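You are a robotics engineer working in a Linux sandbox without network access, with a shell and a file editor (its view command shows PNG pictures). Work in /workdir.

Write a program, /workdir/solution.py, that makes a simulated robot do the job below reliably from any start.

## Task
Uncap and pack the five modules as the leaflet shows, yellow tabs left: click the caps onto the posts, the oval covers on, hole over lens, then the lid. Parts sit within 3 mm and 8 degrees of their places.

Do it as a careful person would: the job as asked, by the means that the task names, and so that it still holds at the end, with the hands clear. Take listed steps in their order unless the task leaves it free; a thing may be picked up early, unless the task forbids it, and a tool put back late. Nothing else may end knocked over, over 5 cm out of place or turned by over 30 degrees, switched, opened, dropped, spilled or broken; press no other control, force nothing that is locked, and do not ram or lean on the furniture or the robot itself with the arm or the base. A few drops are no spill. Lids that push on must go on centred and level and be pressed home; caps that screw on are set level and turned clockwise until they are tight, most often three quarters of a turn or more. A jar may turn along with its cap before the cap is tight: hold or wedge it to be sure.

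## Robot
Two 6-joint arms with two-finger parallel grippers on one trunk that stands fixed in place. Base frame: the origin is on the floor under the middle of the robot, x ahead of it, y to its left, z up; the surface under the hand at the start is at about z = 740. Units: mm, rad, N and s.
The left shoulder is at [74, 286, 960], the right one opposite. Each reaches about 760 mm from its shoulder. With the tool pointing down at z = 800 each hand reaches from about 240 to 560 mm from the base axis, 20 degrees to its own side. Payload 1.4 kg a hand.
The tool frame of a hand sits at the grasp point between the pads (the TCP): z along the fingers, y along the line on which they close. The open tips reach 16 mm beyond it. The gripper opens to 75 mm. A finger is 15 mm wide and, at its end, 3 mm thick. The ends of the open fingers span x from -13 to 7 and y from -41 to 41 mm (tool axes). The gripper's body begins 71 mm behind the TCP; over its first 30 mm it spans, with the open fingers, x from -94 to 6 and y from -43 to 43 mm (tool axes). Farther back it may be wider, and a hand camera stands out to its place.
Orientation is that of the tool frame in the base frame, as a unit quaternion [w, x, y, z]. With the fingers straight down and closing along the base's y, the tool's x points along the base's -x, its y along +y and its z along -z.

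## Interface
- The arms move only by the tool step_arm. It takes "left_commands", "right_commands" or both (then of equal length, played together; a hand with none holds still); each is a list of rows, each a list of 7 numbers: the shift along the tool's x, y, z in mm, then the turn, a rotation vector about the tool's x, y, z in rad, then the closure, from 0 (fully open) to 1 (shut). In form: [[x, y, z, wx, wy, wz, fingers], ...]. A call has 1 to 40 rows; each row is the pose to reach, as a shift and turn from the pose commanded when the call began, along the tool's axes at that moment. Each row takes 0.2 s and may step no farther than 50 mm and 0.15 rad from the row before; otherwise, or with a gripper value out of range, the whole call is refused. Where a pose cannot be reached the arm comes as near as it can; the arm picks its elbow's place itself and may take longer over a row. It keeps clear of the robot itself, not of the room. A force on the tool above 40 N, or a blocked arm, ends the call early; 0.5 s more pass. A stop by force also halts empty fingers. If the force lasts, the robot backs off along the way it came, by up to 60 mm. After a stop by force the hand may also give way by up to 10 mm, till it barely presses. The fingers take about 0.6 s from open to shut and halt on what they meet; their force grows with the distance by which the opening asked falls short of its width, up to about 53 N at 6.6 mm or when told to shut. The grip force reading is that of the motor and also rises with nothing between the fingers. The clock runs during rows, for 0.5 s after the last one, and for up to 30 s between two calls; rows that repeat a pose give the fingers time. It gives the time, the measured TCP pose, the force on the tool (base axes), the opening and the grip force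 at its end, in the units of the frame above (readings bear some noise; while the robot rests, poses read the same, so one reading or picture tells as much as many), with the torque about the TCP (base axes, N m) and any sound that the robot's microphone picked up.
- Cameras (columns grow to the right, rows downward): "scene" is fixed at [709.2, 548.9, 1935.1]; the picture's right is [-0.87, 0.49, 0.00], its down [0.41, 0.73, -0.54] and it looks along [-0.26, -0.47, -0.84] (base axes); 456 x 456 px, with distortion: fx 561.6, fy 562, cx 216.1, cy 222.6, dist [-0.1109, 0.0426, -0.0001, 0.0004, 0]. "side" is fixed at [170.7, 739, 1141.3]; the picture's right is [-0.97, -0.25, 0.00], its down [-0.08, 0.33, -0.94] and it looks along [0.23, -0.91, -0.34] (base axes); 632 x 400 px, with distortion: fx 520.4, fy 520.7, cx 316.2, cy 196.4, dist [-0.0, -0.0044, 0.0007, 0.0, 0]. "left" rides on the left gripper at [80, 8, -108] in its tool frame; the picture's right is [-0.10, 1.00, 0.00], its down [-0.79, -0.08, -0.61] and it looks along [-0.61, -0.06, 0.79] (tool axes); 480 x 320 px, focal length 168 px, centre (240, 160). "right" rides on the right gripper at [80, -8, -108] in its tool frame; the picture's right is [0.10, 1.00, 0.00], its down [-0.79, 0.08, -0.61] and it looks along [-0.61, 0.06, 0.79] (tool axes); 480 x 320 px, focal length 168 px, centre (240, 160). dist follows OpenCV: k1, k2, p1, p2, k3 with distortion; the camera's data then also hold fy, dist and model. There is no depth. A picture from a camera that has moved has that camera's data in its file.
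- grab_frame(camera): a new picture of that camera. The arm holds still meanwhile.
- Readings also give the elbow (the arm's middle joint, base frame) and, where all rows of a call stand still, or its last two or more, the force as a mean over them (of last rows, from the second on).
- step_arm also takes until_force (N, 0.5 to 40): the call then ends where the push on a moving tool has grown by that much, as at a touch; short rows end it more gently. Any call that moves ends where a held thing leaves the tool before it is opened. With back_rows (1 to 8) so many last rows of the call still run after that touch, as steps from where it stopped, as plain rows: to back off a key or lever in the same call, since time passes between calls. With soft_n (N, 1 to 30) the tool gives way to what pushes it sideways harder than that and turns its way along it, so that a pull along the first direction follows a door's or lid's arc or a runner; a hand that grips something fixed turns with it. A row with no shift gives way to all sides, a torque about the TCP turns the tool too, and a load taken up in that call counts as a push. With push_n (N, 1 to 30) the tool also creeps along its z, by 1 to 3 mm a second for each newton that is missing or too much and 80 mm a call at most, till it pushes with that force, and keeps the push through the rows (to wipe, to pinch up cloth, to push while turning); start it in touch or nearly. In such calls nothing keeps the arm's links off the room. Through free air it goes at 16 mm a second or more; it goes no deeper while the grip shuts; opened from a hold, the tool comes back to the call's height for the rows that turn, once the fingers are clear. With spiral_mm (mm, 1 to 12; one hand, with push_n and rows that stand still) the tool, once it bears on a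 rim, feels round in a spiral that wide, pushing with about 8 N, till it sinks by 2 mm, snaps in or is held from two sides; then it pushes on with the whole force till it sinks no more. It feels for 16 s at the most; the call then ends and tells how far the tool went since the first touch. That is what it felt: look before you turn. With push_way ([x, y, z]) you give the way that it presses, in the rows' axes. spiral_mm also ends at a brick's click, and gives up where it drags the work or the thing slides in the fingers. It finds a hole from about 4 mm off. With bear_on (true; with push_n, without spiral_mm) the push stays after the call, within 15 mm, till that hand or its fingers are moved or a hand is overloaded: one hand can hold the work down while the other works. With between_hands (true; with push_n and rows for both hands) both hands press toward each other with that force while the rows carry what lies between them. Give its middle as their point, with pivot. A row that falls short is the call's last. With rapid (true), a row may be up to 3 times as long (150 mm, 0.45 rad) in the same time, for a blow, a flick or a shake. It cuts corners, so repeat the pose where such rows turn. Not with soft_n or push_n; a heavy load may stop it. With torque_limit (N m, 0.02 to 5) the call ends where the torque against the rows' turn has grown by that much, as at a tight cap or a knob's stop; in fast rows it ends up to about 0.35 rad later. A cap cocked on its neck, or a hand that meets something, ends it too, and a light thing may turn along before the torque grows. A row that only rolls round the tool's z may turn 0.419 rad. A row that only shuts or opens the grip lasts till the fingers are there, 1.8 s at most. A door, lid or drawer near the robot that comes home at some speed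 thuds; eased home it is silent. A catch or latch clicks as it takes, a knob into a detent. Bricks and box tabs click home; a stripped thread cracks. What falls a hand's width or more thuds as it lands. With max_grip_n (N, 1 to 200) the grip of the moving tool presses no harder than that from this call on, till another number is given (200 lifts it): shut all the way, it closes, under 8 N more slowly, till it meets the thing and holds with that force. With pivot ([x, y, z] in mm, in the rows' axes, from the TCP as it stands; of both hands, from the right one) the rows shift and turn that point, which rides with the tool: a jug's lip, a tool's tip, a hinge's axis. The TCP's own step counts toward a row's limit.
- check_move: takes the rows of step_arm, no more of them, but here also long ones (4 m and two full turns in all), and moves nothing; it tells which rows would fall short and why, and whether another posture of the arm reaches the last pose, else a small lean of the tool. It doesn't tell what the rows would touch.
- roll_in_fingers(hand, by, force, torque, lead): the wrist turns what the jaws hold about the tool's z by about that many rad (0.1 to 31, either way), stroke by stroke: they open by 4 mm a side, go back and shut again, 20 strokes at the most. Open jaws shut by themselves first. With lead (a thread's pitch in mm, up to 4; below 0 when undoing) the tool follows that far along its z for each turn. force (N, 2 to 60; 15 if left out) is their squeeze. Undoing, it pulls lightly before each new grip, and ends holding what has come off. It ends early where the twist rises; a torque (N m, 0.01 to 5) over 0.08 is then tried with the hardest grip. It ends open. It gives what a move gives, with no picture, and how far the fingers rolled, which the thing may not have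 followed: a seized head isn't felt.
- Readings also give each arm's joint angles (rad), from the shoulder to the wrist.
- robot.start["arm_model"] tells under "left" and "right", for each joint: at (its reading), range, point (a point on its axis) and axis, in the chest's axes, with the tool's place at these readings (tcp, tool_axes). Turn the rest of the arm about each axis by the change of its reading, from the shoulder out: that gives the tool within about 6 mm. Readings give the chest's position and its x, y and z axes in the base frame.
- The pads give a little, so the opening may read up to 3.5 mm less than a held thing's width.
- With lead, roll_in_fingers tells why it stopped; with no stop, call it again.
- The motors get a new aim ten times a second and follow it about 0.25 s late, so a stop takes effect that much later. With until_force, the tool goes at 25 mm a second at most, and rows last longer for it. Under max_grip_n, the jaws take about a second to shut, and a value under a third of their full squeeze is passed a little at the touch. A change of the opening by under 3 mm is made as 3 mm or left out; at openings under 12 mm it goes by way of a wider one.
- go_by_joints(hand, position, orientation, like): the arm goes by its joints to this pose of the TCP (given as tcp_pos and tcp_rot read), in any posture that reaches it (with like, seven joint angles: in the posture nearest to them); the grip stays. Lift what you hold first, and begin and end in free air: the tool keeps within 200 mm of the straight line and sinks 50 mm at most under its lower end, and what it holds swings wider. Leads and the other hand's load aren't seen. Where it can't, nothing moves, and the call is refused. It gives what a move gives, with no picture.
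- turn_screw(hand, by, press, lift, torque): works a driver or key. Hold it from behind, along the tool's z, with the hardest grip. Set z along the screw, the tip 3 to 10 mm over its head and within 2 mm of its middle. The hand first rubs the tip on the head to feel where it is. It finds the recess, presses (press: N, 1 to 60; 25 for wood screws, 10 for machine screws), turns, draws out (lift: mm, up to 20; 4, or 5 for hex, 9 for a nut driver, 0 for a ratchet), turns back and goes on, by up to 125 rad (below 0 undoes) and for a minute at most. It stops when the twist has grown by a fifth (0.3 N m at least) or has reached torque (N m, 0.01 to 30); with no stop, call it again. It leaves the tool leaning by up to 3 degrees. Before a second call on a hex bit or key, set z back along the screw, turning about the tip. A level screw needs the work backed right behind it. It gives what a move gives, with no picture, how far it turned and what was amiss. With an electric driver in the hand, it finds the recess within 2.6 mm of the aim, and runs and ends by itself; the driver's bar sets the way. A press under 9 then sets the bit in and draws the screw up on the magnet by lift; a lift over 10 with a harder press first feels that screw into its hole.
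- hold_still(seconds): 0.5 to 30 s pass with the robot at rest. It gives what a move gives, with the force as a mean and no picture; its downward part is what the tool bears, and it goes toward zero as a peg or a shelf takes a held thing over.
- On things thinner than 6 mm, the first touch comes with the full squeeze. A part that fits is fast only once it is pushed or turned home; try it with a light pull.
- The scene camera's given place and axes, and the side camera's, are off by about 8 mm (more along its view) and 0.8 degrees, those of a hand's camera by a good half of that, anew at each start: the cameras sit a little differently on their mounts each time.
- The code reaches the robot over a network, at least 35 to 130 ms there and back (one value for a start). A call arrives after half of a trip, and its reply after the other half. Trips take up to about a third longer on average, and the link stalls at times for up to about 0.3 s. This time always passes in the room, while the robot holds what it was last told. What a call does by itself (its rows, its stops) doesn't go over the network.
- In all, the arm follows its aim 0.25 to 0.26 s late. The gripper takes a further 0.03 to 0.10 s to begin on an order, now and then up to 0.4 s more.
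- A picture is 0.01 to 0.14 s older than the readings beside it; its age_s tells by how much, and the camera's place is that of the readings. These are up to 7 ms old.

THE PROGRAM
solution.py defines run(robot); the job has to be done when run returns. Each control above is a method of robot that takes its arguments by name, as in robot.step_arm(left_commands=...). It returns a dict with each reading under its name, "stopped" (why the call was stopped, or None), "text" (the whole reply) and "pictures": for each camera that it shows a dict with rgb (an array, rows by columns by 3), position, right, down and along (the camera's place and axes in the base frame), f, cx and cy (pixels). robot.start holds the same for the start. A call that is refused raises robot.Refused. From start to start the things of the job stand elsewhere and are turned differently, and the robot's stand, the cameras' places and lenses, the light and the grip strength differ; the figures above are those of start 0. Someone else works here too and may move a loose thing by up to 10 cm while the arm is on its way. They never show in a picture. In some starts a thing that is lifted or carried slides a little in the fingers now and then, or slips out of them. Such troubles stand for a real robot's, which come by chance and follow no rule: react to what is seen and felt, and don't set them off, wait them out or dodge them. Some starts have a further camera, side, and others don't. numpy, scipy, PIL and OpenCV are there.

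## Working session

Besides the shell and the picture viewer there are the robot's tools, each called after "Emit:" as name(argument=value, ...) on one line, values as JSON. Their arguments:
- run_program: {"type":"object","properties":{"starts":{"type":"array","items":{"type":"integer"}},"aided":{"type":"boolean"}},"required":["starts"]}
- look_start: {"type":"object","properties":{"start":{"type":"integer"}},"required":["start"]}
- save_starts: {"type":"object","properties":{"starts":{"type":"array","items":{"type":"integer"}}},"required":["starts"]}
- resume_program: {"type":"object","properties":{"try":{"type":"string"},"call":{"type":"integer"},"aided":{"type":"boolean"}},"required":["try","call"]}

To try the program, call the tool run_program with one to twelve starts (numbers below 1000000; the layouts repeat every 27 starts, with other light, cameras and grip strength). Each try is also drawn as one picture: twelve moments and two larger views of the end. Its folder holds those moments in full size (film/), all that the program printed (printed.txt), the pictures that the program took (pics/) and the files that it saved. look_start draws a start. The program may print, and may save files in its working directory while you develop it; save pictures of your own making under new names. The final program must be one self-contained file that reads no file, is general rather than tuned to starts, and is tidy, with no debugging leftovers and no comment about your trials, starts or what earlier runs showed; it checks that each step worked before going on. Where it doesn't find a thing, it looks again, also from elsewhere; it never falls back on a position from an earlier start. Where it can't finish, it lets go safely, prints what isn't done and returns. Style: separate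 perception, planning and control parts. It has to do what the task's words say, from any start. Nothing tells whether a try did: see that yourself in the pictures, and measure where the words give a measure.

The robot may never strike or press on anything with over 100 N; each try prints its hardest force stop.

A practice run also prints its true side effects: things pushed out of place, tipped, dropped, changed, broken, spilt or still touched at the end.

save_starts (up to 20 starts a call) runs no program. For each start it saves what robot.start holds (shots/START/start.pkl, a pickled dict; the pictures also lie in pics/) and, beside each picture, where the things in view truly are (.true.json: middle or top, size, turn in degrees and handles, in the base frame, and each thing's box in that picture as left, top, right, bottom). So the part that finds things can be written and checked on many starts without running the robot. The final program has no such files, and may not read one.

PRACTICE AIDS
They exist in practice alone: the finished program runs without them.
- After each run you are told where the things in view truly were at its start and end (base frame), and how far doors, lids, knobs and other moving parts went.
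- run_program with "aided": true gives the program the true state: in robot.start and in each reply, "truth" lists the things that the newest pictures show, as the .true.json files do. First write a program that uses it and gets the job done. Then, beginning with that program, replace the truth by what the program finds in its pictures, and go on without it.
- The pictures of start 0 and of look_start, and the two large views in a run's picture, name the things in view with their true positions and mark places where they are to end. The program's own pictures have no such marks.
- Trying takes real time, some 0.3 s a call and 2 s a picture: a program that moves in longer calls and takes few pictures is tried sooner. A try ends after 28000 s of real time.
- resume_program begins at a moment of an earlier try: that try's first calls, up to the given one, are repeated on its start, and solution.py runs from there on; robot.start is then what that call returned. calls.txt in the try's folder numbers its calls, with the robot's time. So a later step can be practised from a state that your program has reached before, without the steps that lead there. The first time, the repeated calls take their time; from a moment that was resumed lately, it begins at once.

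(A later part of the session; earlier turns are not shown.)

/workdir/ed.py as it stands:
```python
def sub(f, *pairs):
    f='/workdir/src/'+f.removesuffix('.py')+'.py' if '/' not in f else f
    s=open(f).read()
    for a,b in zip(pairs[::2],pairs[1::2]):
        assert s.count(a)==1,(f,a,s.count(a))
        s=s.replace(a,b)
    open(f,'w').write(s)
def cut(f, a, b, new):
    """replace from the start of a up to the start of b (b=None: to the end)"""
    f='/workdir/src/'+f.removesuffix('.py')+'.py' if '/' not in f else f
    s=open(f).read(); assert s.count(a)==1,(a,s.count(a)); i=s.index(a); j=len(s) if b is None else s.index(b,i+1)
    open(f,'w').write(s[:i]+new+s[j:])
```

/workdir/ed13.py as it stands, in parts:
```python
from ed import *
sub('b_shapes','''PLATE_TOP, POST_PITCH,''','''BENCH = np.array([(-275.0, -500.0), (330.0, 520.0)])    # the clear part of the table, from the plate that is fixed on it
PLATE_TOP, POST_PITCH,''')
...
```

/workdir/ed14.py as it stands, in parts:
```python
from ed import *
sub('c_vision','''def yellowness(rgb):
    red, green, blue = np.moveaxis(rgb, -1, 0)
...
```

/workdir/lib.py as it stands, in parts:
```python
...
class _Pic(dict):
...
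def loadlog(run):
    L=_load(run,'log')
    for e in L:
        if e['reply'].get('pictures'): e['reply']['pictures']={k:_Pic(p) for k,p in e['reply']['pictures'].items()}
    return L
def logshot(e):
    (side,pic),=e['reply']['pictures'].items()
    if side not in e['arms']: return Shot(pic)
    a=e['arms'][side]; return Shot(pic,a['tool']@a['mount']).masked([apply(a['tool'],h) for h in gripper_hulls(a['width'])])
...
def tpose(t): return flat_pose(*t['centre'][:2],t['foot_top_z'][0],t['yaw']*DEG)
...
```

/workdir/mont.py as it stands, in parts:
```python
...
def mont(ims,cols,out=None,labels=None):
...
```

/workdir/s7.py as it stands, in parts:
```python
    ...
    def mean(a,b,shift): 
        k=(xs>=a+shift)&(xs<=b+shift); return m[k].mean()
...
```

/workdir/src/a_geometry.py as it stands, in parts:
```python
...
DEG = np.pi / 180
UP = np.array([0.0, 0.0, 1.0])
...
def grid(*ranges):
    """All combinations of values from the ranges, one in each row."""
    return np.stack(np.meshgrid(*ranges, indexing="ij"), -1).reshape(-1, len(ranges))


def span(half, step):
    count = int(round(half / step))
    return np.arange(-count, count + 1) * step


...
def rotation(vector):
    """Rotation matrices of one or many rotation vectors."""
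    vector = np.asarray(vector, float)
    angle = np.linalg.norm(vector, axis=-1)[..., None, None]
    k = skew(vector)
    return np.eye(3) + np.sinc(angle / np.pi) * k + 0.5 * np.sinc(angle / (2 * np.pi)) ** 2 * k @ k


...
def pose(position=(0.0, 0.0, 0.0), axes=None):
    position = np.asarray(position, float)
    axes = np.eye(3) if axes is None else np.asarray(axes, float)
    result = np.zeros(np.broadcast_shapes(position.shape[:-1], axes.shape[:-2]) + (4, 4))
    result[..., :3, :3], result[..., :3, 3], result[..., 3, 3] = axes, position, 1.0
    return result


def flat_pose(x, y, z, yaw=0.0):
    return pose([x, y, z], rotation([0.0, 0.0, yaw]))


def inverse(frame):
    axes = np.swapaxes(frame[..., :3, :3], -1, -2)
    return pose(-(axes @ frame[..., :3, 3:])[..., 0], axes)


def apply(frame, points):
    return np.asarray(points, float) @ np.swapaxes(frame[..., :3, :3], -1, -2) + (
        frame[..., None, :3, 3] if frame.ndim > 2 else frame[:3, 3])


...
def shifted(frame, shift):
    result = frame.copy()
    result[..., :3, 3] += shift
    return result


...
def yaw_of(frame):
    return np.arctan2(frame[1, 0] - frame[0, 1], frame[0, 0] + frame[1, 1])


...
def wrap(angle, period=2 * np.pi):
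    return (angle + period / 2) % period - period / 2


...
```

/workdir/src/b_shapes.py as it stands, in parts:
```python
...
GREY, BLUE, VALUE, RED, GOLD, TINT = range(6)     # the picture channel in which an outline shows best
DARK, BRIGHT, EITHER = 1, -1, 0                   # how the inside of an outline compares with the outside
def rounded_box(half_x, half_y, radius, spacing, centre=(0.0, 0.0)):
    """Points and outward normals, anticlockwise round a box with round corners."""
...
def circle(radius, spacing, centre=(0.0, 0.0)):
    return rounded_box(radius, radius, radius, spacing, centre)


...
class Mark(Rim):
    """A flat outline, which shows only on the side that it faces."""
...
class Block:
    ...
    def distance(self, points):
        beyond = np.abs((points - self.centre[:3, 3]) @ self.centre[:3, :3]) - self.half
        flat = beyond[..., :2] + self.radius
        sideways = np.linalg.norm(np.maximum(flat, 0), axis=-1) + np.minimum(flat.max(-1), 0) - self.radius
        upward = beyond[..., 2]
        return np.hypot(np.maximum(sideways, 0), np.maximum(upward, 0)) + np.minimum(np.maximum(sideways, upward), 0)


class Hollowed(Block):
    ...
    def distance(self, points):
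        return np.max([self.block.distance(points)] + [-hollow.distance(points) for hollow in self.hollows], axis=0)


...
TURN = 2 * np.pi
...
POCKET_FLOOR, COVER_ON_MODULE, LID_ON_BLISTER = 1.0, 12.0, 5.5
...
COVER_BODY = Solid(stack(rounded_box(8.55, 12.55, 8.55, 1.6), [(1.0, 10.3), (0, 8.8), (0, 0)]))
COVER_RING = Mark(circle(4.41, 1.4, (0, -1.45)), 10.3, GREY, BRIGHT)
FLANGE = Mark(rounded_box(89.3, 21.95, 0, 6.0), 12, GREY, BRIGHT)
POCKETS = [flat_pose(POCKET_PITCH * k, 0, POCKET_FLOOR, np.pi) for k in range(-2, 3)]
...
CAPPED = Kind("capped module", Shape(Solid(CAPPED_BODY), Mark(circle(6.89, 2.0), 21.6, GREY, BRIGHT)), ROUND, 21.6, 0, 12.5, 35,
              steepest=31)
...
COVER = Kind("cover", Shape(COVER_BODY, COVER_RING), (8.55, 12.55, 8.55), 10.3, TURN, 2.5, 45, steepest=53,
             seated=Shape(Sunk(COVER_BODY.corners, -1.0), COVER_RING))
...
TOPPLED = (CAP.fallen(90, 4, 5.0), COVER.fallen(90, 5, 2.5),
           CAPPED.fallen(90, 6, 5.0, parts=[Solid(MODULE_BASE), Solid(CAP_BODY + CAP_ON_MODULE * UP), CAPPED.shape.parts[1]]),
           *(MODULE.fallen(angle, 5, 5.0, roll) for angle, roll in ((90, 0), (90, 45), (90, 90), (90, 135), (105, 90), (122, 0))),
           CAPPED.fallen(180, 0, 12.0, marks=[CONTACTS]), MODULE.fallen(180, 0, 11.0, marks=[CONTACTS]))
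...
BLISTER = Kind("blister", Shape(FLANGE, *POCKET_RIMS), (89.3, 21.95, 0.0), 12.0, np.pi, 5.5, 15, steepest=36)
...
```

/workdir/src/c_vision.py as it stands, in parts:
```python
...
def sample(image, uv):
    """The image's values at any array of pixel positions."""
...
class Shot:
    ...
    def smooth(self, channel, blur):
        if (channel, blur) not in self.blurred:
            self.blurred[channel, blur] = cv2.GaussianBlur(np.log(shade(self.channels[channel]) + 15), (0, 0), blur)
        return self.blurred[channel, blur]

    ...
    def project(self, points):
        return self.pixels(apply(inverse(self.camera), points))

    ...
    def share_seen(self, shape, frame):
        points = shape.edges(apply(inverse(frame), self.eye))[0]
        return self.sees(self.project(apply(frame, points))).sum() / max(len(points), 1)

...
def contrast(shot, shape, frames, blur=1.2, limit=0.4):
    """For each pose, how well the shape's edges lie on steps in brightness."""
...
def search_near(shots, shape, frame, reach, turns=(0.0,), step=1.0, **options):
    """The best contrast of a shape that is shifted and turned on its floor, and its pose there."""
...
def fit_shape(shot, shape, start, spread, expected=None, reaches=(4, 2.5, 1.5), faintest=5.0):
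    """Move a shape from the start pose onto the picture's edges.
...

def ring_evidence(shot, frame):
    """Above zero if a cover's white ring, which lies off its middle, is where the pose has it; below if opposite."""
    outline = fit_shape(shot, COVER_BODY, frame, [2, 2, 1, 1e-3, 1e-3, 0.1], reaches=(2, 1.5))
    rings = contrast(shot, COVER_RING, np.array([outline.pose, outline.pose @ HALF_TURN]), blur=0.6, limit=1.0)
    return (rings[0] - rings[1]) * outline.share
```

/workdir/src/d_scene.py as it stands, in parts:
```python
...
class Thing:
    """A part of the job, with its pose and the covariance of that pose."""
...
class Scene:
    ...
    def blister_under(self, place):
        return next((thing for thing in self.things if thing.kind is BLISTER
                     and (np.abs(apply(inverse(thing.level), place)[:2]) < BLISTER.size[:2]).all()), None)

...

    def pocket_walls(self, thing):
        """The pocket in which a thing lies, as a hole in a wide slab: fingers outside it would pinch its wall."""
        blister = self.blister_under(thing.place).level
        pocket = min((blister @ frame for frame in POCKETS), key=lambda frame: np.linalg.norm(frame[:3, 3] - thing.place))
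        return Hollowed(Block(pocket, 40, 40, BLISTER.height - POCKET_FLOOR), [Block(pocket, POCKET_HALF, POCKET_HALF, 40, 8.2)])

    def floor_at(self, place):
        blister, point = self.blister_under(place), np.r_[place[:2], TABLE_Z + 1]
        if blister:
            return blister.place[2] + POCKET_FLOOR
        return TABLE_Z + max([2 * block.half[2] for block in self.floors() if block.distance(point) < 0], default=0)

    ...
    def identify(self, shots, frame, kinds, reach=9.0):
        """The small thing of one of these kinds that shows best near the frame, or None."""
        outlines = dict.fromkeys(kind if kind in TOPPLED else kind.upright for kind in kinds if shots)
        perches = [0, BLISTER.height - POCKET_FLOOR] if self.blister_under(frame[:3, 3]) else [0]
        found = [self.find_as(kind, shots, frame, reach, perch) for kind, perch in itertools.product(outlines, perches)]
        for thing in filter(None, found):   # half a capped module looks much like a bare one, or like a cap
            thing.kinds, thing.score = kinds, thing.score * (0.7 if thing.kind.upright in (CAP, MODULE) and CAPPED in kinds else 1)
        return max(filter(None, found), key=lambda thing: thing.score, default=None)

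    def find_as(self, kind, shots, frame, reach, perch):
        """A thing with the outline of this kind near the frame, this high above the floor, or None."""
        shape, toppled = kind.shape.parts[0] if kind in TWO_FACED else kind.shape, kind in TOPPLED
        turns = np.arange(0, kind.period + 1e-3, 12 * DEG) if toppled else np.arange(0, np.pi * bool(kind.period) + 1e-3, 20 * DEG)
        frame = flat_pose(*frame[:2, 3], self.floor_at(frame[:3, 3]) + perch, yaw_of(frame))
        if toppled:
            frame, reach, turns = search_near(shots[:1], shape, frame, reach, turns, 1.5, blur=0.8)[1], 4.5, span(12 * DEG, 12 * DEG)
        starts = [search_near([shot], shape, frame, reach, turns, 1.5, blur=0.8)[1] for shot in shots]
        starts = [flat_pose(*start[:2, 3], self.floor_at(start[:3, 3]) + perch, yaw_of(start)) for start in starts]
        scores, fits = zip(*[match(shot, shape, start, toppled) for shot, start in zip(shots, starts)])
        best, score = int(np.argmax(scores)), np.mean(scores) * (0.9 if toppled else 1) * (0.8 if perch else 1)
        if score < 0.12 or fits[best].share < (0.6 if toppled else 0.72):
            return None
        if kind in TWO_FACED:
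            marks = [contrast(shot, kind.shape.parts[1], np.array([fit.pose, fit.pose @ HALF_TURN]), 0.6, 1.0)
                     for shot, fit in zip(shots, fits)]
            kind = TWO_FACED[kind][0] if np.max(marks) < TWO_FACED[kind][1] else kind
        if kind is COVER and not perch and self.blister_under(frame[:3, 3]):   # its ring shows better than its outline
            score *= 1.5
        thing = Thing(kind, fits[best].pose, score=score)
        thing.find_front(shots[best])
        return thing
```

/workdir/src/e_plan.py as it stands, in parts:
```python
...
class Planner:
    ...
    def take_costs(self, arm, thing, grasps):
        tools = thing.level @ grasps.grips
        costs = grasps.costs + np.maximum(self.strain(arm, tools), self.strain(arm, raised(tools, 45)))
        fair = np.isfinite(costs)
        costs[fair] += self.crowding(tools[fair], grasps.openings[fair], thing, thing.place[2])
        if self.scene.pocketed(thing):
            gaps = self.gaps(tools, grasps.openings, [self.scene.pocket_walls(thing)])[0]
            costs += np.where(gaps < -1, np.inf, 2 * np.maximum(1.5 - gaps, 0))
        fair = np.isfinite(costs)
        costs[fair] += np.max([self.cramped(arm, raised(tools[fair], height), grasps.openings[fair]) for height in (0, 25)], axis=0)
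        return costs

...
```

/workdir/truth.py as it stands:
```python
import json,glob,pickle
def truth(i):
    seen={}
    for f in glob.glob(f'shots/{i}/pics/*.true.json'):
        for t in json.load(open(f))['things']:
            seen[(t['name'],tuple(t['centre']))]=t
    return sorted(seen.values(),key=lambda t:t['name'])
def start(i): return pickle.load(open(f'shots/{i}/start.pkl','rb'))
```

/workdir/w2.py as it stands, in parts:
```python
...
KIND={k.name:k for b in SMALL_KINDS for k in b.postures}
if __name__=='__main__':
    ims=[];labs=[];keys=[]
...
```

Emit:
run_program(starts=[596,623,650,677,704,731], aided=true)

```text
start 596: the program ran to its end; ended at 226 s after 98 calls; force stops 0; side effects: none; picture: runs/058_start596/film.png
truly, at the start (base frame, mm): blister strip middle [353.0, -274.0, 746.0], turned -90.0 degrees; sample module middle [539.0, 374.0, 758.0], turned -53.0 degrees; sample module middle [538.0, 269.0, 758.0], turned -148.0 degrees; sample module middle [479.0, 319.0, 758.0], turned 22.0 degrees; sample module middle [417.0, 369.0, 758.0], turned -108.0 degrees; sample module middle [416.0, 262.0, 758.0], turned 72.0 degrees; round transport cap middle [539.0, 374.0, 765.0], turned -53.0 degrees; oval face cover middle [509.0, -182.0, 745.0], turned -47.0 degrees; round transport cap middle [538.0, 269.0, 765.0], turned -148.0 degrees; oval face cover middle [494.0, -329.0, 753.0], turned 4.0 degrees; round transport cap middle [479.0, 319.0, 765.0], turned 22.0 degrees; oval face cover middle [546.0, -310.0, 753.0], turned 71.0 degrees; round transport cap middle [417.0, 369.0, 765.0], turned -108.0 degrees; oval face cover middle [454.0, -404.0, 753.0], turned 170.0 degrees; round transport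 cap middle [416.0, 262.0, 765.0], turned 72.0 degrees; oval face cover middle [352.0, -340.0, 747.0], turned 53.0 degrees
truly, at the end (base frame, mm): blister strip middle [354.0, -273.0, 746.0], turned -90.0 degrees; sample module middle [539.0, 374.0, 758.0], turned -53.0 degrees; sample module middle [538.0, 269.0, 758.0], turned -148.0 degrees; sample module middle [479.0, 319.0, 758.0], turned 22.0 degrees; sample module middle [417.0, 369.0, 758.0], turned -108.0 degrees; sample module middle [416.0, 262.0, 758.0], turned 72.0 degrees; round transport cap middle [539.0, 374.0, 765.0], turned -53.0 degrees; oval face cover middle [509.0, -182.0, 745.0], turned -47.0 degrees; round transport cap middle [538.0, 269.0, 765.0], turned -148.0 degrees; oval face cover middle [494.0, -329.0, 753.0], turned 4.0 degrees; round transport cap middle [479.0, 319.0, 765.0], turned 22.0 degrees; oval face cover middle [546.0, -310.0, 753.0], turned 71.0 degrees; round transport cap middle [417.0, 369.0, 765.0], turned -108.0 degrees; oval face cover middle [454.0, -404.0, 753.0], turned 170.0 degrees; round transport cap middle [416.0, 262.0, 765.0], turned 72.0 degrees; oval face cover middle [411.0, -281.0, 745.0], turned 100.0 degrees
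Not done: the blister in its nest, 5 caps on the posts, 5 modules in the pockets, 5 covers on the modules, the lid on the blister
calls 98 troubles 0

start 623: the program ran to its end; ended at 242 s after 93 calls; force stops 0; side effects: none; picture: runs/058_start623/film.png
truly, at the start (base frame, mm): blister strip middle [353.0, -274.0, 746.0], turned -90.0 degrees; sample module middle [539.0, 374.0, 758.0], turned -53.0 degrees; sample module middle [538.0, 269.0, 758.0], turned -148.0 degrees; sample module middle [479.0, 319.0, 758.0], turned 22.0 degrees; sample module middle [417.0, 369.0, 758.0], turned -108.0 degrees; sample module middle [416.0, 262.0, 758.0], turned 72.0 degrees; round transport cap middle [539.0, 374.0, 765.0], turned -53.0 degrees; oval face cover middle [509.0, -182.0, 745.0], turned -47.0 degrees; round transport cap middle [538.0, 269.0, 765.0], turned -148.0 degrees; oval face cover middle [494.0, -329.0, 753.0], turned 4.0 degrees; round transport cap middle [479.0, 319.0, 765.0], turned 22.0 degrees; oval face cover middle [546.0, -310.0, 753.0], turned 71.0 degrees; round transport cap middle [417.0, 369.0, 765.0], turned -108.0 degrees; oval face cover middle [454.0, -404.0, 753.0], turned 170.0 degrees; round transport cap middle [416.0, 262.0, 765.0], turned 72.0 degrees; oval face cover middle [352.0, -340.0, 747.0], turned 53.0 degrees
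truly, at the end (base frame, mm): blister strip middle [353.0, -274.0, 746.0], turned -90.0 degrees; sample module middle [539.0, 374.0, 758.0], turned -53.0 degrees; sample module middle [538.0, 269.0, 758.0], turned -148.0 degrees; sample module middle [479.0, 319.0, 758.0], turned 22.0 degrees; sample module middle [417.0, 369.0, 758.0], turned -108.0 degrees; sample module middle [416.0, 262.0, 758.0], turned 72.0 degrees; round transport cap middle [539.0, 374.0, 765.0], turned -53.0 degrees; oval face cover middle [509.0, -182.0, 745.0], turned -47.0 degrees; round transport cap middle [538.0, 269.0, 765.0], turned -148.0 degrees; oval face cover middle [494.0, -329.0, 753.0], turned 4.0 degrees; round transport cap middle [479.0, 319.0, 765.0], turned 22.0 degrees; oval face cover middle [546.0, -310.0, 753.0], turned 71.0 degrees; round transport cap middle [417.0, 369.0, 765.0], turned -108.0 degrees; oval face cover middle [454.0, -404.0, 753.0], turned 170.0 degrees; round transport cap middle [416.0, 262.0, 765.0], turned 72.0 degrees; oval face cover middle [352.0, -340.0, 747.0], turned 53.0 degrees
Not done: the blister in its nest, 5 caps on the posts, 5 modules in the pockets, 5 covers on the modules, the lid on the blister
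calls 93 troubles 4

start 650: the program ran to its end; ended at 333 s after 153 calls; force stops 0; side effects: none; picture: runs/058_start650/film.png
truly, at the start (base frame, mm): blister strip middle [354.0, -274.0, 746.0], turned -90.0 degrees; sample module middle [539.0, 374.0, 758.0], turned -53.0 degrees; sample module middle [538.0, 269.0, 758.0], turned -148.0 degrees; sample module middle [478.0, 319.0, 758.0], turned 22.0 degrees; sample module middle [417.0, 369.0, 758.0], turned -108.0 degrees; sample module middle [416.0, 262.0, 758.0], turned 72.0 degrees; round transport cap middle [539.0, 374.0, 765.0], turned -53.0 degrees; oval face cover middle [509.0, -182.0, 745.0], turned -47.0 degrees; round transport cap middle [538.0, 269.0, 765.0], turned -148.0 degrees; oval face cover middle [494.0, -328.0, 753.0], turned 4.0 degrees; round transport cap middle [478.0, 319.0, 765.0], turned 22.0 degrees; oval face cover middle [546.0, -310.0, 753.0], turned 71.0 degrees; round transport cap middle [417.0, 369.0, 765.0], turned -108.0 degrees; oval face cover middle [454.0, -404.0, 753.0], turned 170.0 degrees; round transport cap middle [416.0, 262.0, 765.0], turned 72.0 degrees; oval face cover middle [352.0, -340.0, 747.0], turned 53.0 degrees
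truly, at the end (base frame, mm): blister strip middle [354.0, -274.0, 746.0], turned -90.0 degrees; sample module middle [539.0, 374.0, 758.0], turned -53.0 degrees; sample module middle [538.0, 269.0, 758.0], turned -148.0 degrees; sample module middle [478.0, 319.0, 758.0], turned 22.0 degrees; sample module middle [417.0, 369.0, 758.0], turned -108.0 degrees; sample module middle [416.0, 262.0, 758.0], turned 72.0 degrees; round transport cap middle [539.0, 374.0, 765.0], turned -53.0 degrees; oval face cover middle [509.0, -182.0, 745.0], turned -47.0 degrees; round transport cap middle [538.0, 269.0, 765.0], turned -148.0 degrees; oval face cover middle [494.0, -328.0, 753.0], turned 4.0 degrees; round transport cap middle [478.0, 319.0, 765.0], turned 22.0 degrees; oval face cover middle [546.0, -310.0, 753.0], turned 71.0 degrees; round transport cap middle [417.0, 369.0, 765.0], turned -108.0 degrees; oval face cover middle [454.0, -404.0, 753.0], turned 170.0 degrees; round transport cap middle [416.0, 262.0, 765.0], turned 72.0 degrees; oval face cover middle [414.0, -283.0, 745.0], turned 100.0 degrees
Not done: the blister in its nest, 5 caps on the posts, 5 modules in the pockets, 5 covers on the modules, the lid on the blister
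calls 153 troubles 3

start 677: the program ran to its end; ended at 221 s after 98 calls; force stops 0; side effects: none; picture: runs/058_start677/film.png
truly, at the start (base frame, mm): blister strip middle [353.0, -274.0, 746.0], turned -90.0 degrees; sample module middle [539.0, 374.0, 758.0], turned -53.0 degrees; sample module middle [538.0, 269.0, 758.0], turned -148.0 degrees; sample module middle [479.0, 319.0, 758.0], turned 22.0 degrees; sample module middle [417.0, 369.0, 758.0], turned -108.0 degrees; sample module middle [416.0, 262.0, 758.0], turned 72.0 degrees; round transport cap middle [539.0, 374.0, 765.0], turned -53.0 degrees; oval face cover middle [509.0, -182.0, 745.0], turned -47.0 degrees; round transport cap middle [538.0, 269.0, 765.0], turned -148.0 degrees; oval face cover middle [494.0, -329.0, 753.0], turned 4.0 degrees; round transport cap middle [479.0, 319.0, 765.0], turned 22.0 degrees; oval face cover middle [546.0, -310.0, 753.0], turned 71.0 degrees; round transport cap middle [417.0, 369.0, 765.0], turned -108.0 degrees; oval face cover middle [454.0, -404.0, 753.0], turned 170.0 degrees; round transport cap middle [416.0, 262.0, 765.0], turned 72.0 degrees; oval face cover middle [352.0, -340.0, 747.0], turned 53.0 degrees
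truly, at the end (base frame, mm): blister strip middle [353.0, -274.0, 746.0], turned -90.0 degrees; sample module middle [539.0, 374.0, 758.0], turned -53.0 degrees; sample module middle [538.0, 269.0, 758.0], turned -148.0 degrees; sample module middle [479.0, 319.0, 758.0], turned 22.0 degrees; sample module middle [417.0, 369.0, 758.0], turned -108.0 degrees; sample module middle [416.0, 262.0, 758.0], turned 72.0 degrees; round transport cap middle [539.0, 374.0, 765.0], turned -53.0 degrees; oval face cover middle [509.0, -182.0, 745.0], turned -47.0 degrees; round transport cap middle [538.0, 269.0, 765.0], turned -148.0 degrees; oval face cover middle [494.0, -329.0, 753.0], turned 4.0 degrees; round transport cap middle [479.0, 319.0, 765.0], turned 22.0 degrees; oval face cover middle [546.0, -310.0, 753.0], turned 71.0 degrees; round transport cap middle [417.0, 369.0, 765.0], turned -108.0 degrees; oval face cover middle [454.0, -404.0, 753.0], turned 170.0 degrees; round transport cap middle [416.0, 262.0, 765.0], turned 72.0 degrees; oval face cover middle [410.0, -283.0, 745.0], turned 99.0 degrees
Not done: the blister in its nest, 5 caps on the posts, 5 modules in the pockets, 5 covers on the modules, the lid on the blister
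calls 98 troubles 0

start 704: the program ran to its end; ended at 219 s after 92 calls; force stops 0; side effects: none; picture: runs/058_start704/film.png
truly, at the start (base frame, mm): blister strip middle [353.0, -274.0, 746.0], turned -90.0 degrees; sample module middle [539.0, 374.0, 758.0], turned -53.0 degrees; sample module middle [538.0, 269.0, 758.0], turned -148.0 degrees; sample module middle [479.0, 319.0, 758.0], turned 22.0 degrees; sample module middle [417.0, 369.0, 758.0], turned -108.0 degrees; sample module middle [416.0, 262.0, 758.0], turned 72.0 degrees; round transport cap middle [539.0, 374.0, 765.0], turned -53.0 degrees; oval face cover middle [509.0, -182.0, 745.0], turned -47.0 degrees; round transport cap middle [538.0, 269.0, 765.0], turned -148.0 degrees; oval face cover middle [494.0, -329.0, 753.0], turned 4.0 degrees; round transport cap middle [479.0, 319.0, 765.0], turned 22.0 degrees; oval face cover middle [546.0, -310.0, 753.0], turned 71.0 degrees; round transport cap middle [417.0, 369.0, 765.0], turned -108.0 degrees; oval face cover middle [454.0, -404.0, 753.0], turned 170.0 degrees; round transport cap middle [416.0, 262.0, 765.0], turned 72.0 degrees; oval face cover middle [352.0, -340.0, 747.0], turned 53.0 degrees
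truly, at the end (base frame, mm): blister strip middle [353.0, -274.0, 746.0], turned -90.0 degrees; sample module middle [539.0, 374.0, 758.0], turned -53.0 degrees; sample module middle [538.0, 269.0, 758.0], turned -148.0 degrees; sample module middle [479.0, 319.0, 758.0], turned 22.0 degrees; sample module middle [417.0, 369.0, 758.0], turned -108.0 degrees; sample module middle [416.0, 262.0, 758.0], turned 72.0 degrees; round transport cap middle [539.0, 374.0, 765.0], turned -53.0 degrees; oval face cover middle [509.0, -182.0, 745.0], turned -47.0 degrees; round transport cap middle [538.0, 269.0, 765.0], turned -148.0 degrees; oval face cover middle [494.0, -329.0, 753.0], turned 4.0 degrees; round transport cap middle [479.0, 319.0, 765.0], turned 22.0 degrees; oval face cover middle [546.0, -310.0, 753.0], turned 71.0 degrees; round transport cap middle [417.0, 369.0, 765.0], turned -108.0 degrees; oval face cover middle [454.0, -404.0, 753.0], turned 170.0 degrees; round transport cap middle [416.0, 262.0, 765.0], turned 72.0 degrees; oval face cover middle [411.0, -283.0, 745.0], turned 99.0 degrees
Not done: the blister in its nest, 5 caps on the posts, 5 modules in the pockets, 5 covers on the modules, the lid on the blister
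calls 92 troubles 0

start 731: the program ran to its end; ended at 489 s after 177 calls; force stops 0; side effects: none; picture: runs/058_start731/film.png
truly, at the start (base frame, mm): blister strip middle [353.0, -274.0, 746.0], turned -90.0 degrees; sample module middle [539.0, 374.0, 758.0], turned -53.0 degrees; sample module middle [538.0, 269.0, 758.0], turned -148.0 degrees; sample module middle [479.0, 319.0, 758.0], turned 22.0 degrees; sample module middle [417.0, 369.0, 758.0], turned -108.0 degrees; sample module middle [416.0, 262.0, 758.0], turned 72.0 degrees; round transport cap middle [539.0, 374.0, 765.0], turned -53.0 degrees; oval face cover middle [509.0, -182.0, 745.0], turned -47.0 degrees; round transport cap middle [538.0, 269.0, 765.0], turned -148.0 degrees; oval face cover middle [494.0, -329.0, 753.0], turned 4.0 degrees; round transport cap middle [479.0, 319.0, 765.0], turned 22.0 degrees; oval face cover middle [546.0, -310.0, 753.0], turned 71.0 degrees; round transport cap middle [417.0, 369.0, 765.0], turned -108.0 degrees; oval face cover middle [454.0, -404.0, 753.0], turned 170.0 degrees; round transport cap middle [416.0, 262.0, 765.0], turned 72.0 degrees; oval face cover middle [352.0, -340.0, 747.0], turned 53.0 degrees
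truly, at the end (base frame, mm): blister strip middle [353.0, -274.0, 746.0], turned -90.0 degrees; sample module middle [539.0, 374.0, 758.0], turned -53.0 degrees; sample module middle [538.0, 269.0, 758.0], turned -148.0 degrees; sample module middle [479.0, 319.0, 758.0], turned 22.0 degrees; sample module middle [417.0, 369.0, 758.0], turned -108.0 degrees; sample module middle [416.0, 262.0, 758.0], turned 72.0 degrees; round transport cap middle [539.0, 374.0, 765.0], turned -53.0 degrees; oval face cover middle [509.0, -182.0, 745.0], turned -47.0 degrees; round transport cap middle [538.0, 269.0, 765.0], turned -148.0 degrees; oval face cover middle [494.0, -329.0, 753.0], turned 4.0 degrees; round transport cap middle [479.0, 319.0, 765.0], turned 22.0 degrees; oval face cover middle [546.0, -310.0, 753.0], turned 71.0 degrees; round transport cap middle [417.0, 369.0, 765.0], turned -108.0 degrees; oval face cover middle [454.0, -404.0, 753.0], turned 170.0 degrees; round transport cap middle [416.0, 262.0, 765.0], turned 72.0 degrees; oval face cover middle [352.0, -340.0, 747.0], turned 53.0 degrees
Not done: the blister in its nest, 5 caps on the posts, 5 modules in the pockets, 5 covers on the modules, the lid on the blister
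calls 177 troubles 2
```

```bash
cd /workdir && for s in 623 650 731; do echo == $s; grep -v "plate\|checkpoint\|cal \|mount\|^$\|survey capped\|long " runs/058_start$s/dev.txt | grep -v "survey cover \[ [45]\|survey lid" | cut -c1-130 | head -34; done
```

```text
== 623
   found [('cover', 0.57), ('cover', 0.57), ('cover', 0.57), ('cover', 0.62), ('cover', 0.6), ('capped module', 0.34), ('capped mo
    60 survey blister [ 352. -274.  740.] yaw 90 err [-1.  0.  0.] yaw 0.0 
    60 survey cover [ 351.  -340.3  741. ] yaw 56 err [-1.  -0.3 -0.8] yaw 3.2 front 0.59
  plan cover right cost 7.1 final False lean 38 askew 0 open 20.1 None
    63 under it blister [ 353.1 -273.   740. ] yaw 90 err [0.1 1.  0. ] yaw 0.3 
    63 recognise overturned cover [ 355.  -345.   740.9] yaw 164 err [ 3.  -5.  -0.9] yaw -68.9 
TROUBLE what seemed a cover is a overturned cover
  plan overturned cover right cost 10.6 final False lean 38 askew 0 open 20.1 None
    66 under it blister [ 352.7 -269.   741.8] yaw 90 err [-0.2  4.9  1.8] yaw 0.1 
    68 under it blister [ 354.2 -270.   741.6] yaw 90 err [1.2 3.9 1.6] yaw 0.0 
    68 recognise lying cover [ 352.2 -335.8  742.5] yaw 79 err [0.2 4.5 4.1] yaw 26.2 
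TROUBLE what seemed a overturned cover is a lying cover
  plan lying cover right cost 5.2 final False lean 30 askew 0 open 14.6 None
    71 under it blister [ 353.1 -272.4  739.8] yaw 90 err [ 0.1  1.6 -0.2] yaw 0.3 
    71 recognise lying cover [ 342.1 -335.4  753.3] yaw -3 err [-9.4  4.6 14.9] yaw -55.7 
  plan lying cover right cost 0.1 final False lean 15 askew -90 open 41.0 None
TROUBLE the lying cover is not where it was
   found [('cover', 0.35)] of 11
    88 survey blister [ 353.9 -271.6  740.6] yaw 90 err [0.9 2.4 0.6] yaw 0.0 
    88 survey cover [ 351.6 -337.7  741.5] yaw 49 err [-0.4  2.3 -0.4] yaw -4.1 front 0.41
  plan cover right cost 6.6 final False lean 38 askew 0 open 20.1 None
    90 under it blister [ 352.9 -272.8  740.1] yaw 90 err [-0.   1.2  0.1] yaw 0.3 
    92 under it blister [ 353.1 -272.5  740. ] yaw 90 err [0.1 1.5 0. ] yaw 0.4 
    92 recognise overturned cover [ 346.2 -336.4  751.5] yaw 172 err [-5.8  3.6  9.6] yaw -60.6 
TROUBLE what seemed a cover is a overturned cover
== 650
   found [('cover', 0.5), ('capped module', 0.24), ('cover', 0.57), ('cover', 0.57), ('cover', 0.51), ('cover', 0.58), ('capped mo
    60 survey blister [ 354. -272.  740.] yaw 90 err [0. 2. 0.] yaw 0.0 
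    60 survey cover [ 351.8 -339.6  741. ] yaw 53 err [-0.2  0.4 -0.9] yaw 0.3 front 0.47
  plan cover right cost 6.2 final False lean 38 askew 0 open 20.1 None
    63 under it blister [ 352.1 -272.3  740. ] yaw 90 err [-1.9  1.7  0. ] yaw 0.3 
    65 under it blister [ 352.  -271.1  739.9] yaw 90 err [-2.   2.9 -0.1] yaw 0.4 
    67 under it blister [ 352.2 -271.2  739.6] yaw 90 err [-1.7  2.8 -0.4] yaw 0.4 
    69 under it blister [ 352.1 -271.4  740.1] yaw 90 err [-1.9  2.5  0.1] yaw 0.4 
TROUBLE the cover is not where it was
   found [('cover', 0.3)] of 12
    78 survey blister [ 352.6 -270.5  740.9] yaw 90 err [-1.3  3.5  0.9] yaw 0.2 
    78 survey cover [ 350.7 -336.3  741.9] yaw 50 err [-1.3  3.7  0.1] yaw -2.9 front 0.32
  plan cover right cost 6.8 final False lean 38 askew 0 open 20.1 None
    80 under it blister [ 352.1 -272.   740.2] yaw 90 err [-1.9  2.   0.2] yaw 0.2 
    82 under it blister [ 352.2 -271.3  740.1] yaw 90 err [-1.8  2.7  0.1] yaw 0.4 
    84 under it blister [ 352.1 -271.7  739.5] yaw 90 err [-1.9  2.3 -0.5] yaw 0.4 
    86 under it blister [ 352.  -272.   740.1] yaw 90 err [-2.   2.   0.1] yaw 0.3 
TROUBLE the cover is not where it was
   found [('cover', 0.35)] of 11
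    95 survey blister [ 352.5 -270.6  740.7] yaw 90 err [-1.5  3.4  0.7] yaw 0.3 
    95 survey cover [ 357.6 -335.3  741.3] yaw -10 err [ 5.6  4.7 -0.5] yaw -63.2 front 0.28
  plan cover right cost 18.4 final False lean 52 askew -45 open 25.8 None
    97 under it blister [ 352.9 -269.1  741.8] yaw 90 err [-1.1  4.8  1.8] yaw 0.3 
    99 under it blister [ 352.9 -269.1  741.1] yaw 91 err [-1.2  4.8  1.1] yaw 0.5 
    101 under it blister [ 353.3 -268.9  740.5] yaw 91 err [-0.7  5.   0.5] yaw 0.5 
    103 under it blister [ 353.4 -269.1  741.7] yaw 90 err [-0.6  4.9  1.7] yaw 0.4 
TROUBLE the cover is not where it was
   found [('cover', 0.31)] of 12
    112 survey blister [ 352.4 -270.4  740.5] yaw 90 err [-1.6  3.6  0.5] yaw 0.3 
    112 survey cover [ 358.  -335.7  741.7] yaw -31 err [ 6.   4.3 -0.2] yaw -83.7 front 0.20
  plan cover right cost 11.2 final False lean 45 askew -15 open 22.2 None
    114 under it blister [ 353.1 -269.5  741.2] yaw 90 err [-0.9  4.4  1.2] yaw 0.3 
    116 under it blister [ 353.3 -268.7  741.2] yaw 90 err [-0.7  5.2  1.2] yaw 0.3 
    118 under it blister [ 352.8 -268.9  740.4] yaw 90 err [-1.2  5.   0.4] yaw 0.5 
== 731
   found [('cover', 0.37), ('cover', 0.46), ('cover', 0.19), ('cover', 0.47), ('cover', 0.29), ('cover', 0.46), ('capped module', 
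    60 survey blister [ 352. -274.  740.] yaw 90 err [-1.  0.  0.] yaw 0.0 
    60 survey cover [ 351.5 -340.5  741.1] yaw 56 err [-0.5 -0.5 -0.8] yaw 3.2 front 0.23
   found [('capped module', 0.41)] of 38
    95 survey blister [ 352.3 -273.6  739.6] yaw 90 err [-0.7  0.4 -0.4] yaw 0.1 
    95 survey cover [ 350.8 -336.5  742.5] yaw 54 err [-1.2  3.5  0.7] yaw 1.5 front 0.23
  plan cover right cost 8.9 final False lean 45 askew -15 open 22.2 None
    98 under it blister [ 353.1 -272.4  739.8] yaw 90 err [ 0.1  1.6 -0.2] yaw 0.3 
    98 recognise overturned cover [ 358.1 -347.   740.6] yaw 95 err [ 6.1 -7.  -1.2] yaw 41.7 
TROUBLE what seemed a cover is a overturned cover
TROUBLE the overturned cover seems to be out of reach
   found [('lying capped module', 0.12)] of 20
    107 survey blister [ 353.7 -271.6  740.9] yaw 90 err [0.7 2.4 0.9] yaw 0.3 
    107 survey lying capped module [ 346.3 -339.9  754.8] yaw 95 err [ -69.8 -600.2   10. ] yaw 22.6 
   found [] of 47
    141 survey blister [ 352.1 -272.7  740. ] yaw 90 err [-0.9  1.3  0. ] yaw -0.2 
    141 survey lying capped module [ 342.5 -345.1  753.6] yaw 78 err [ -72.5 -605.5    8.8] yaw 6.4 
   found [('lying cap', 0.11), ('capped module', 0.32)] of 35
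    176 survey blister [ 352.8 -273.6  740.6] yaw 90 err [-0.2  0.3  0.6] yaw 0.3 
```

```bash
cd /workdir && cat > x15.py <<'EOF'
from lib import *
import sys
out=[]
for run in ['058_start596','058_start623','058_start650','058_start677','058_start704','058_start731','057_start596']:
    L=loadlog(run)
    for e in L:
        if e['n']>260: break
        if e['name']!='grab_frame' or e['args']['camera'] not in('left','right') or e['n']<40: continue
        T=e['reply'].get('truth',[])
        b=[t for t in T if t['name'].startswith('blister strip')]
        if not b: continue
        bp=tpose(b[0])
        for t in [t for t in T if t['name'].startswith('oval')]:
            loc=apply(inverse(bp),np.array(t['centre'],float))
            if abs(loc[0])<89 and abs(loc[1])<12 and 4<loc[2]<9 and bp[2,3]<742:
                sh=logshot(e); P=flat_pose(*t['centre'][:2],741,t['yaw']*DEG)
                if sh.share_seen(CAPPED.shape,P)>0.8 and np.linalg.norm(sh.eye-P[:3,3])<330:
                    out.append((run[-3:]+run[2],e['n'],{**e,'reply':{'pictures':{k:dict(p) for k,p in e['reply']['pictures'].items()}}},P,bp))
    del L
print(len(out)); pickle.dump(out,open('pocket.pkl','wb'))
EOF
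python x15.py; cat > x16.py <<'EOF'
from lib import *
import lib
D=pickle.load(open('pocket.pkl','rb'))
def shot_of(e):
    e={**e,'reply':{'pictures':{k:lib._Pic(p) for k,p in e['reply']['pictures'].items()}}}; return logshot(e)
if __name__=='__main__':
    ims=[];lab=[];acc=0
    for run,n,e,P,bp in D:
        sh=shot_of(e); d=np.linalg.norm(sh.eye-P[:3,3])
        s,F=search_near([sh],COVER_RING,P,8,[0],0.5,blur=0.6,limit=1.0)
        xy=grid(span(20,.25),span(20,.25),[10.3]); n_=int(np.sqrt(len(xy)))
        im=sample(sh.rgb,sh.project(apply(F,xy))).reshape(n_,n_,3)
        if d<170: acc=acc+im/np.median(im[50:110,30:130])
        ims.append((255*(im.clip(0,255)/255)**.7).astype(np.uint8)[...,::-1].copy()); lab.append('%s %d d%d %.2f'%(run,n,d,s))
    a=(acc/acc.max()*255); ims.insert(0,(255*(a/255)**.7).astype(np.uint8)[...,::-1].copy()); lab.insert(0,'mean')
    k=[0]+list(range(1,len(ims),3))[:49]
    mont([ims[i] for i in k],10,'v/a.png',[lab[i] for i in k])
    g=acc.mean(2); print((g[80,::4]/g[80,30]).round(2)); print((g[::4,104]/g[80,30]).round(2))
EOF
python x16.py
```

```text
131
[2.47 2.22 1.81 1.46 1.27 1.17 1.12 1.07 0.89 0.66 0.57 0.59 0.69 1.02 1.7  2.04 1.53 1.55 2.15 2.1  1.51 1.41 1.85 1.51 0.77 0.45 0.31 0.34 0.5  0.54 0.61 0.65 0.64
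 0.51 0.36 0.65 1.46 2.12 2.28 2.29 2.29]
[2.57 2.56 2.52 2.33 1.97 1.41 0.87 0.67 0.61 0.6  0.64 0.64 0.6  0.59 0.6  0.61 0.61 0.57 0.51 0.39 0.31 0.34 0.45 0.55 0.58 0.56 0.55 0.55 0.6  0.69 0.76 1.01 1.54
 2.07 2.27 2.31 2.27 2.12 1.87 1.64 1.5 ]
```

View /workdir/v/a.png

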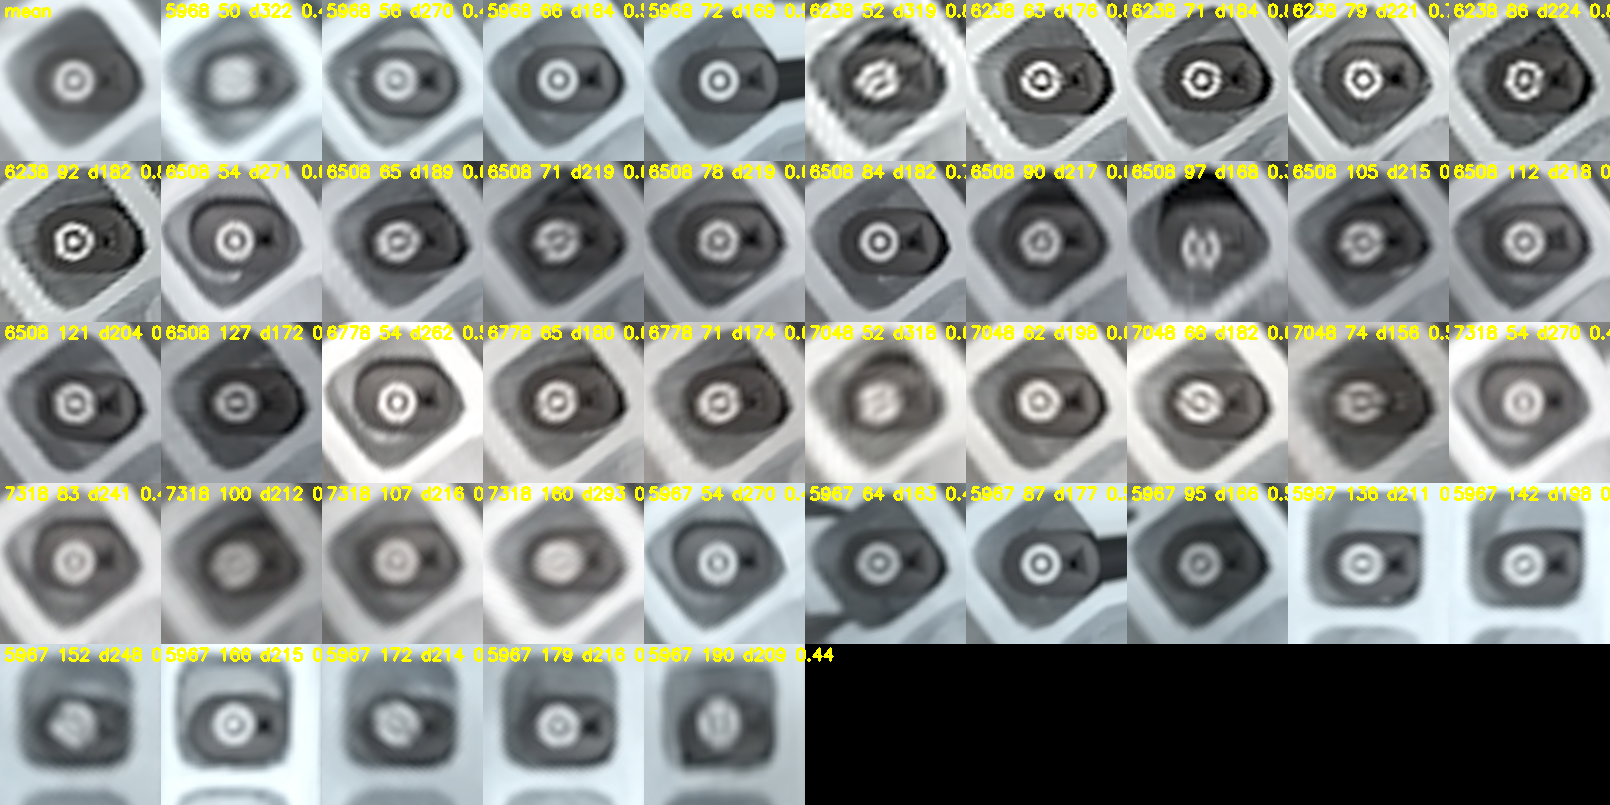

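```bash
cd /workdir && cat > x17.py <<'EOF'
from x16 import *
import collections
RING=np.array([0,-1.45,0])
def turns_about(F): return F@pose(RING,rotation(np.arange(0,TURN,3*DEG)[:,None]*UP))@pose(-RING)
res=collections.defaultdict(list); rs=[]; neg=[]
for run,n,e,P,bp in D:
    sh=shot_of(e); d=np.linalg.norm(sh.eye-P[:3,3])
    s,F=search_near([sh],COVER_RING,P,10,[0],0.7,blur=0.6,limit=0.6)
    f=fit_shape(sh,COVER_RING,F,[2,2,.1,1e-3,1e-3,1e-3],reaches=(1.5,1.5)); F=f.pose
    rs.append((s,f.share,d))
    for k in (1,2):
        Q=shifted(P,apply(bp,[33.6*k*np.sign(-apply(inverse(bp),P[:3,3])[0]),0,0])-bp[:3,3])
        if sh.share_seen(CAPPED.shape,Q)>.9: neg.append(search_near([sh],COVER_RING,Q,10,[0],0.7,blur=0.6,limit=0.6)[0])
    Fs=turns_about(F); ang=wrap(np.arange(0,TURN,3*DEG))/DEG
    body=contrast(sh,COVER_BODY,Fs,blur=.6,limit=.15)
    top=contrast(sh,Mark(rounded_box(8.3,12.3,8.3,1.6),9.5,GREY,DARK),Fs,blur=.6,limit=.15)
    pts=apply(Fs,np.array([[0,6,10.3],[-1,6,10.3],[1,6,10.3],[0,7,10.3]]))
    side=apply(Fs,np.array([[-4.5,5,10.3],[4.5,5,10.3],[-6,0,10.3],[6,0,10.3],[0,-8.5,10.3],[-4,-7.5,10.3],[4,-7.5,10.3],[0,9.5,10.3]]))
    im=sh.smooth(GREY,.6); hv=sample(im,sh.project(pts)).mean(1); sv=sample(im,sh.project(side))
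    for name,sc in {'dark':-hv,'body':body,'top':top,'dark+body':-hv+body*2,'dark+top':-hv+2*top,'dark+5top':-hv+5*top,'hole':contrast(sh,Mark(circle(2.0,1.2,(0,6.2)),10.3,GREY,DARK),Fs,blur=.6),
        'dark+flat':-hv-sv.mean(1),'dark+flat+top':-hv-sv.mean(1)+2*top}.items():
        res[name].append(ang[sc.argmax()])
rs=np.array(rs); print('ring',np.percentile(rs[:,0],[0,5,25,50]),'share',np.percentile(rs[:,1],[0,5,25]),'neg',np.percentile(neg,[50,90,100]))
near=rs[:,2]<225
for k,v in res.items():
    v=np.array(v); print('%-14s'%k,'bias %.1f'%np.median(v),np.percentile(abs(v[near]),[50,75,90,95,100]),np.percentile(abs(v[~near]),[50,90,100]))
EOF
python x17.py
```

```text
ring [0.4  0.42 0.47 0.52] share [0.95 1.   1.  ] neg [0.1  0.18 0.38]
dark           bias 0.0 [  3.    3.   13.8 130.8 171. ] [  3.  166.8 177. ]
body           bias -159.0 [165. 174. 177. 177. 180.] [147. 171. 174.]
top            bias 0.0 [ 51.  144.  158.4 161.4 171. ] [ 19.5 141.9 144. ]
dark+body      bias 0.0 [  3.    3.   35.4 157.2 168. ] [139.5 171.9 180. ]
dark+top       bias 0.0 [  3.    3.    6.   16.2 150. ] [  3. 141. 180.]
dark+5top      bias 0.0 [  3.   6.  12.  48. 138.] [  6.   30.6 162. ]
hole           bias 0.0 [  3.   3. 138. 171. 180.] [  6. 165. 177.]
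dark+flat      bias 0.0 [  3.    3.    8.4  21.  159. ] [  3.   14.7 168. ]
dark+flat+top  bias 0.0 [  3.   3.   6.  18. 165.] [  3.  12. 162.]
```

```bash
cd /workdir && cat > ed17.py <<'EOF'
from ed import *
sub('b_shapes', '''COVER_RING = Mark(circle(4.41, 1.4, (0, -1.45)), 10.3, GREY, BRIGHT)
''', '''RING, HOLE = np.array([0, -1.45, 10.3]), np.array([0, 6.2, 10.3])
COVER_RING = Mark(circle(4.41, 1.4, RING[:2]), 10.3, GREY, BRIGHT)
COVER_TOP = Mark(rounded_box(8.3, 12.3, 8.3, 1.6), 9.5, GREY, DARK)
''')
sub('c_vision', '''def ring_evidence(shot, frame):
''', '''def find_face(shots, frame, reach):
    """The pose of a cover in a pocket, whose outline is lost in the shade, from its ring and its hole; or None."""
    turns = pose(RING, rotation(np.arange(0, TURN, 3 * DEG)[:, None] * UP)) @ pose(-RING)
    face = np.array([(x, y, RING[2]) for x, y in ((4.5, 5), (6, 0), (4, -7.5), (0, -8.5), (0, 9.5), (-4.5, 5), (-6, 0), (-4, -7.5))])
    scores, rings = 0.0, []
    for shot in shots:
        score, ring = search_near([shot], COVER_RING, frame, reach, step=0.7, blur=0.6, limit=0.6)
        if score > 0.35:
            rings.append(fit_shape(shot, COVER_RING, ring, [2, 2, 0.1, 1e-3, 1e-3, 1e-3], reaches=(1.5, 1.5)).pose)
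            scores += 2 * contrast(shot, COVER_TOP, rings[-1] @ turns, 0.6, 0.15)
            for dark in (face, HOLE + grid(span(1, 1), [0], [0])):
                scores -= sample(shot.smooth(GREY, 0.6), shot.project(apply(rings[-1] @ turns, dark))).mean(1)
    return rings[0] @ turns[scores.argmax()] if len(rings) > len(shots) / 2 else None


def ring_evidence(shot, frame):
''')
sub('d_scene', '''        if kind is COVER and not perch and self.blister_under(frame[:3, 3]):   # its ring shows better than its outline
            score *= 1.5
''', '',
'''        outlines = dict.fromkeys(kind if kind in TOPPLED else kind.upright for kind in kinds if shots)
        perches = [0, BLISTER.height - POCKET_FLOOR] if self.blister_under(frame[:3, 3]) else [0]
''', '''        outlines = dict.fromkeys(kind if kind in TOPPLED else kind.upright for kind in kinds if shots)
        perches = [0, BLISTER.height - POCKET_FLOOR] if self.blister_under(frame[:3, 3]) else [0]
        if COVER in outlines and len(perches) > 1:
            face = find_face(shots, flat_pose(*frame[:2, 3], self.floor_at(frame[:3, 3])), reach)
            if face is not None and self.pocket_walls(face[:3, 3]).distance(apply(face, COVER_TOP.corners)).min() > -4.5:
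                return Thing(COVER, face, score=0.5)
''',
'''    def pocket_walls(self, thing):
        """The pocket in which a thing lies, as a hole in a wide slab: fingers outside it would pinch its wall."""
        blister = self.blister_under(thing.place).level
        pocket = min((blister @ frame for frame in POCKETS), key=lambda frame: np.linalg.norm(frame[:3, 3] - thing.place))
''', '''    def pocket_walls(self, place):
        """The pocket at this place, as a hole in a wide slab: fingers outside it would pinch its wall."""
        blister = self.blister_under(place).level
        pocket = min((blister @ frame for frame in POCKETS), key=lambda frame: np.linalg.norm(frame[:3, 3] - place))
''')
sub('e_plan', 'self.scene.pocket_walls(thing)', 'self.scene.pocket_walls(thing.place)')
EOF
python ed17.py; cat > x18.py <<'EOF'
from x16 import *
bad=[];errs=[]
for run,n,e,P,bp in D:
    sh=shot_of(e); r=sh.eye-P[:3,3]; d=np.linalg.norm(r)
    F=find_face([sh],flat_pose(*P[:3,3]),12)
    a=None if F is None else wrap(yaw_of(F)-yaw_of(P))/DEG
    errs.append(99 if a is None else a)
    if a is None or abs(a)>7: print(run,n,'d %.0f el %.0f'%(d,np.arcsin(r[2]/d)/DEG),a and round(a),sh.project(P[:3,3]).round())
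print(np.percentile(np.abs(errs),[50,75,90]))
EOF
python x18.py
```

```text
5968 74 d 154 el 32 -17 [241. 108.]
6238 50 d 323 el 55 -161 [161. 141.]
6238 52 d 319 el 54 10 [310. 132.]
6238 54 d 265 el 72 22 [309.  24.]
6508 56 d 272 el 72 -11 [172.  36.]
6508 97 d 169 el 29 145 [278.  70.]
6508 112 d 218 el 71 -158 [228. 119.]
6778 65 d 181 el 45 7 [286.  87.]
7048 74 d 157 el 31 -14 [237. 111.]
7318 98 d 181 el 34 -50 [210.  76.]
5967 140 d 191 el 71 -9 [173.  31.]
5967 145 d 268 el 35 -138 [217. 151.]
5967 152 d 249 el 56 -12 [216. 162.]
5967 168 d 200 el 86 -12 [244.  79.]
5967 170 d 215 el 80 162 [240. 121.]
[3. 5. 9.]
```

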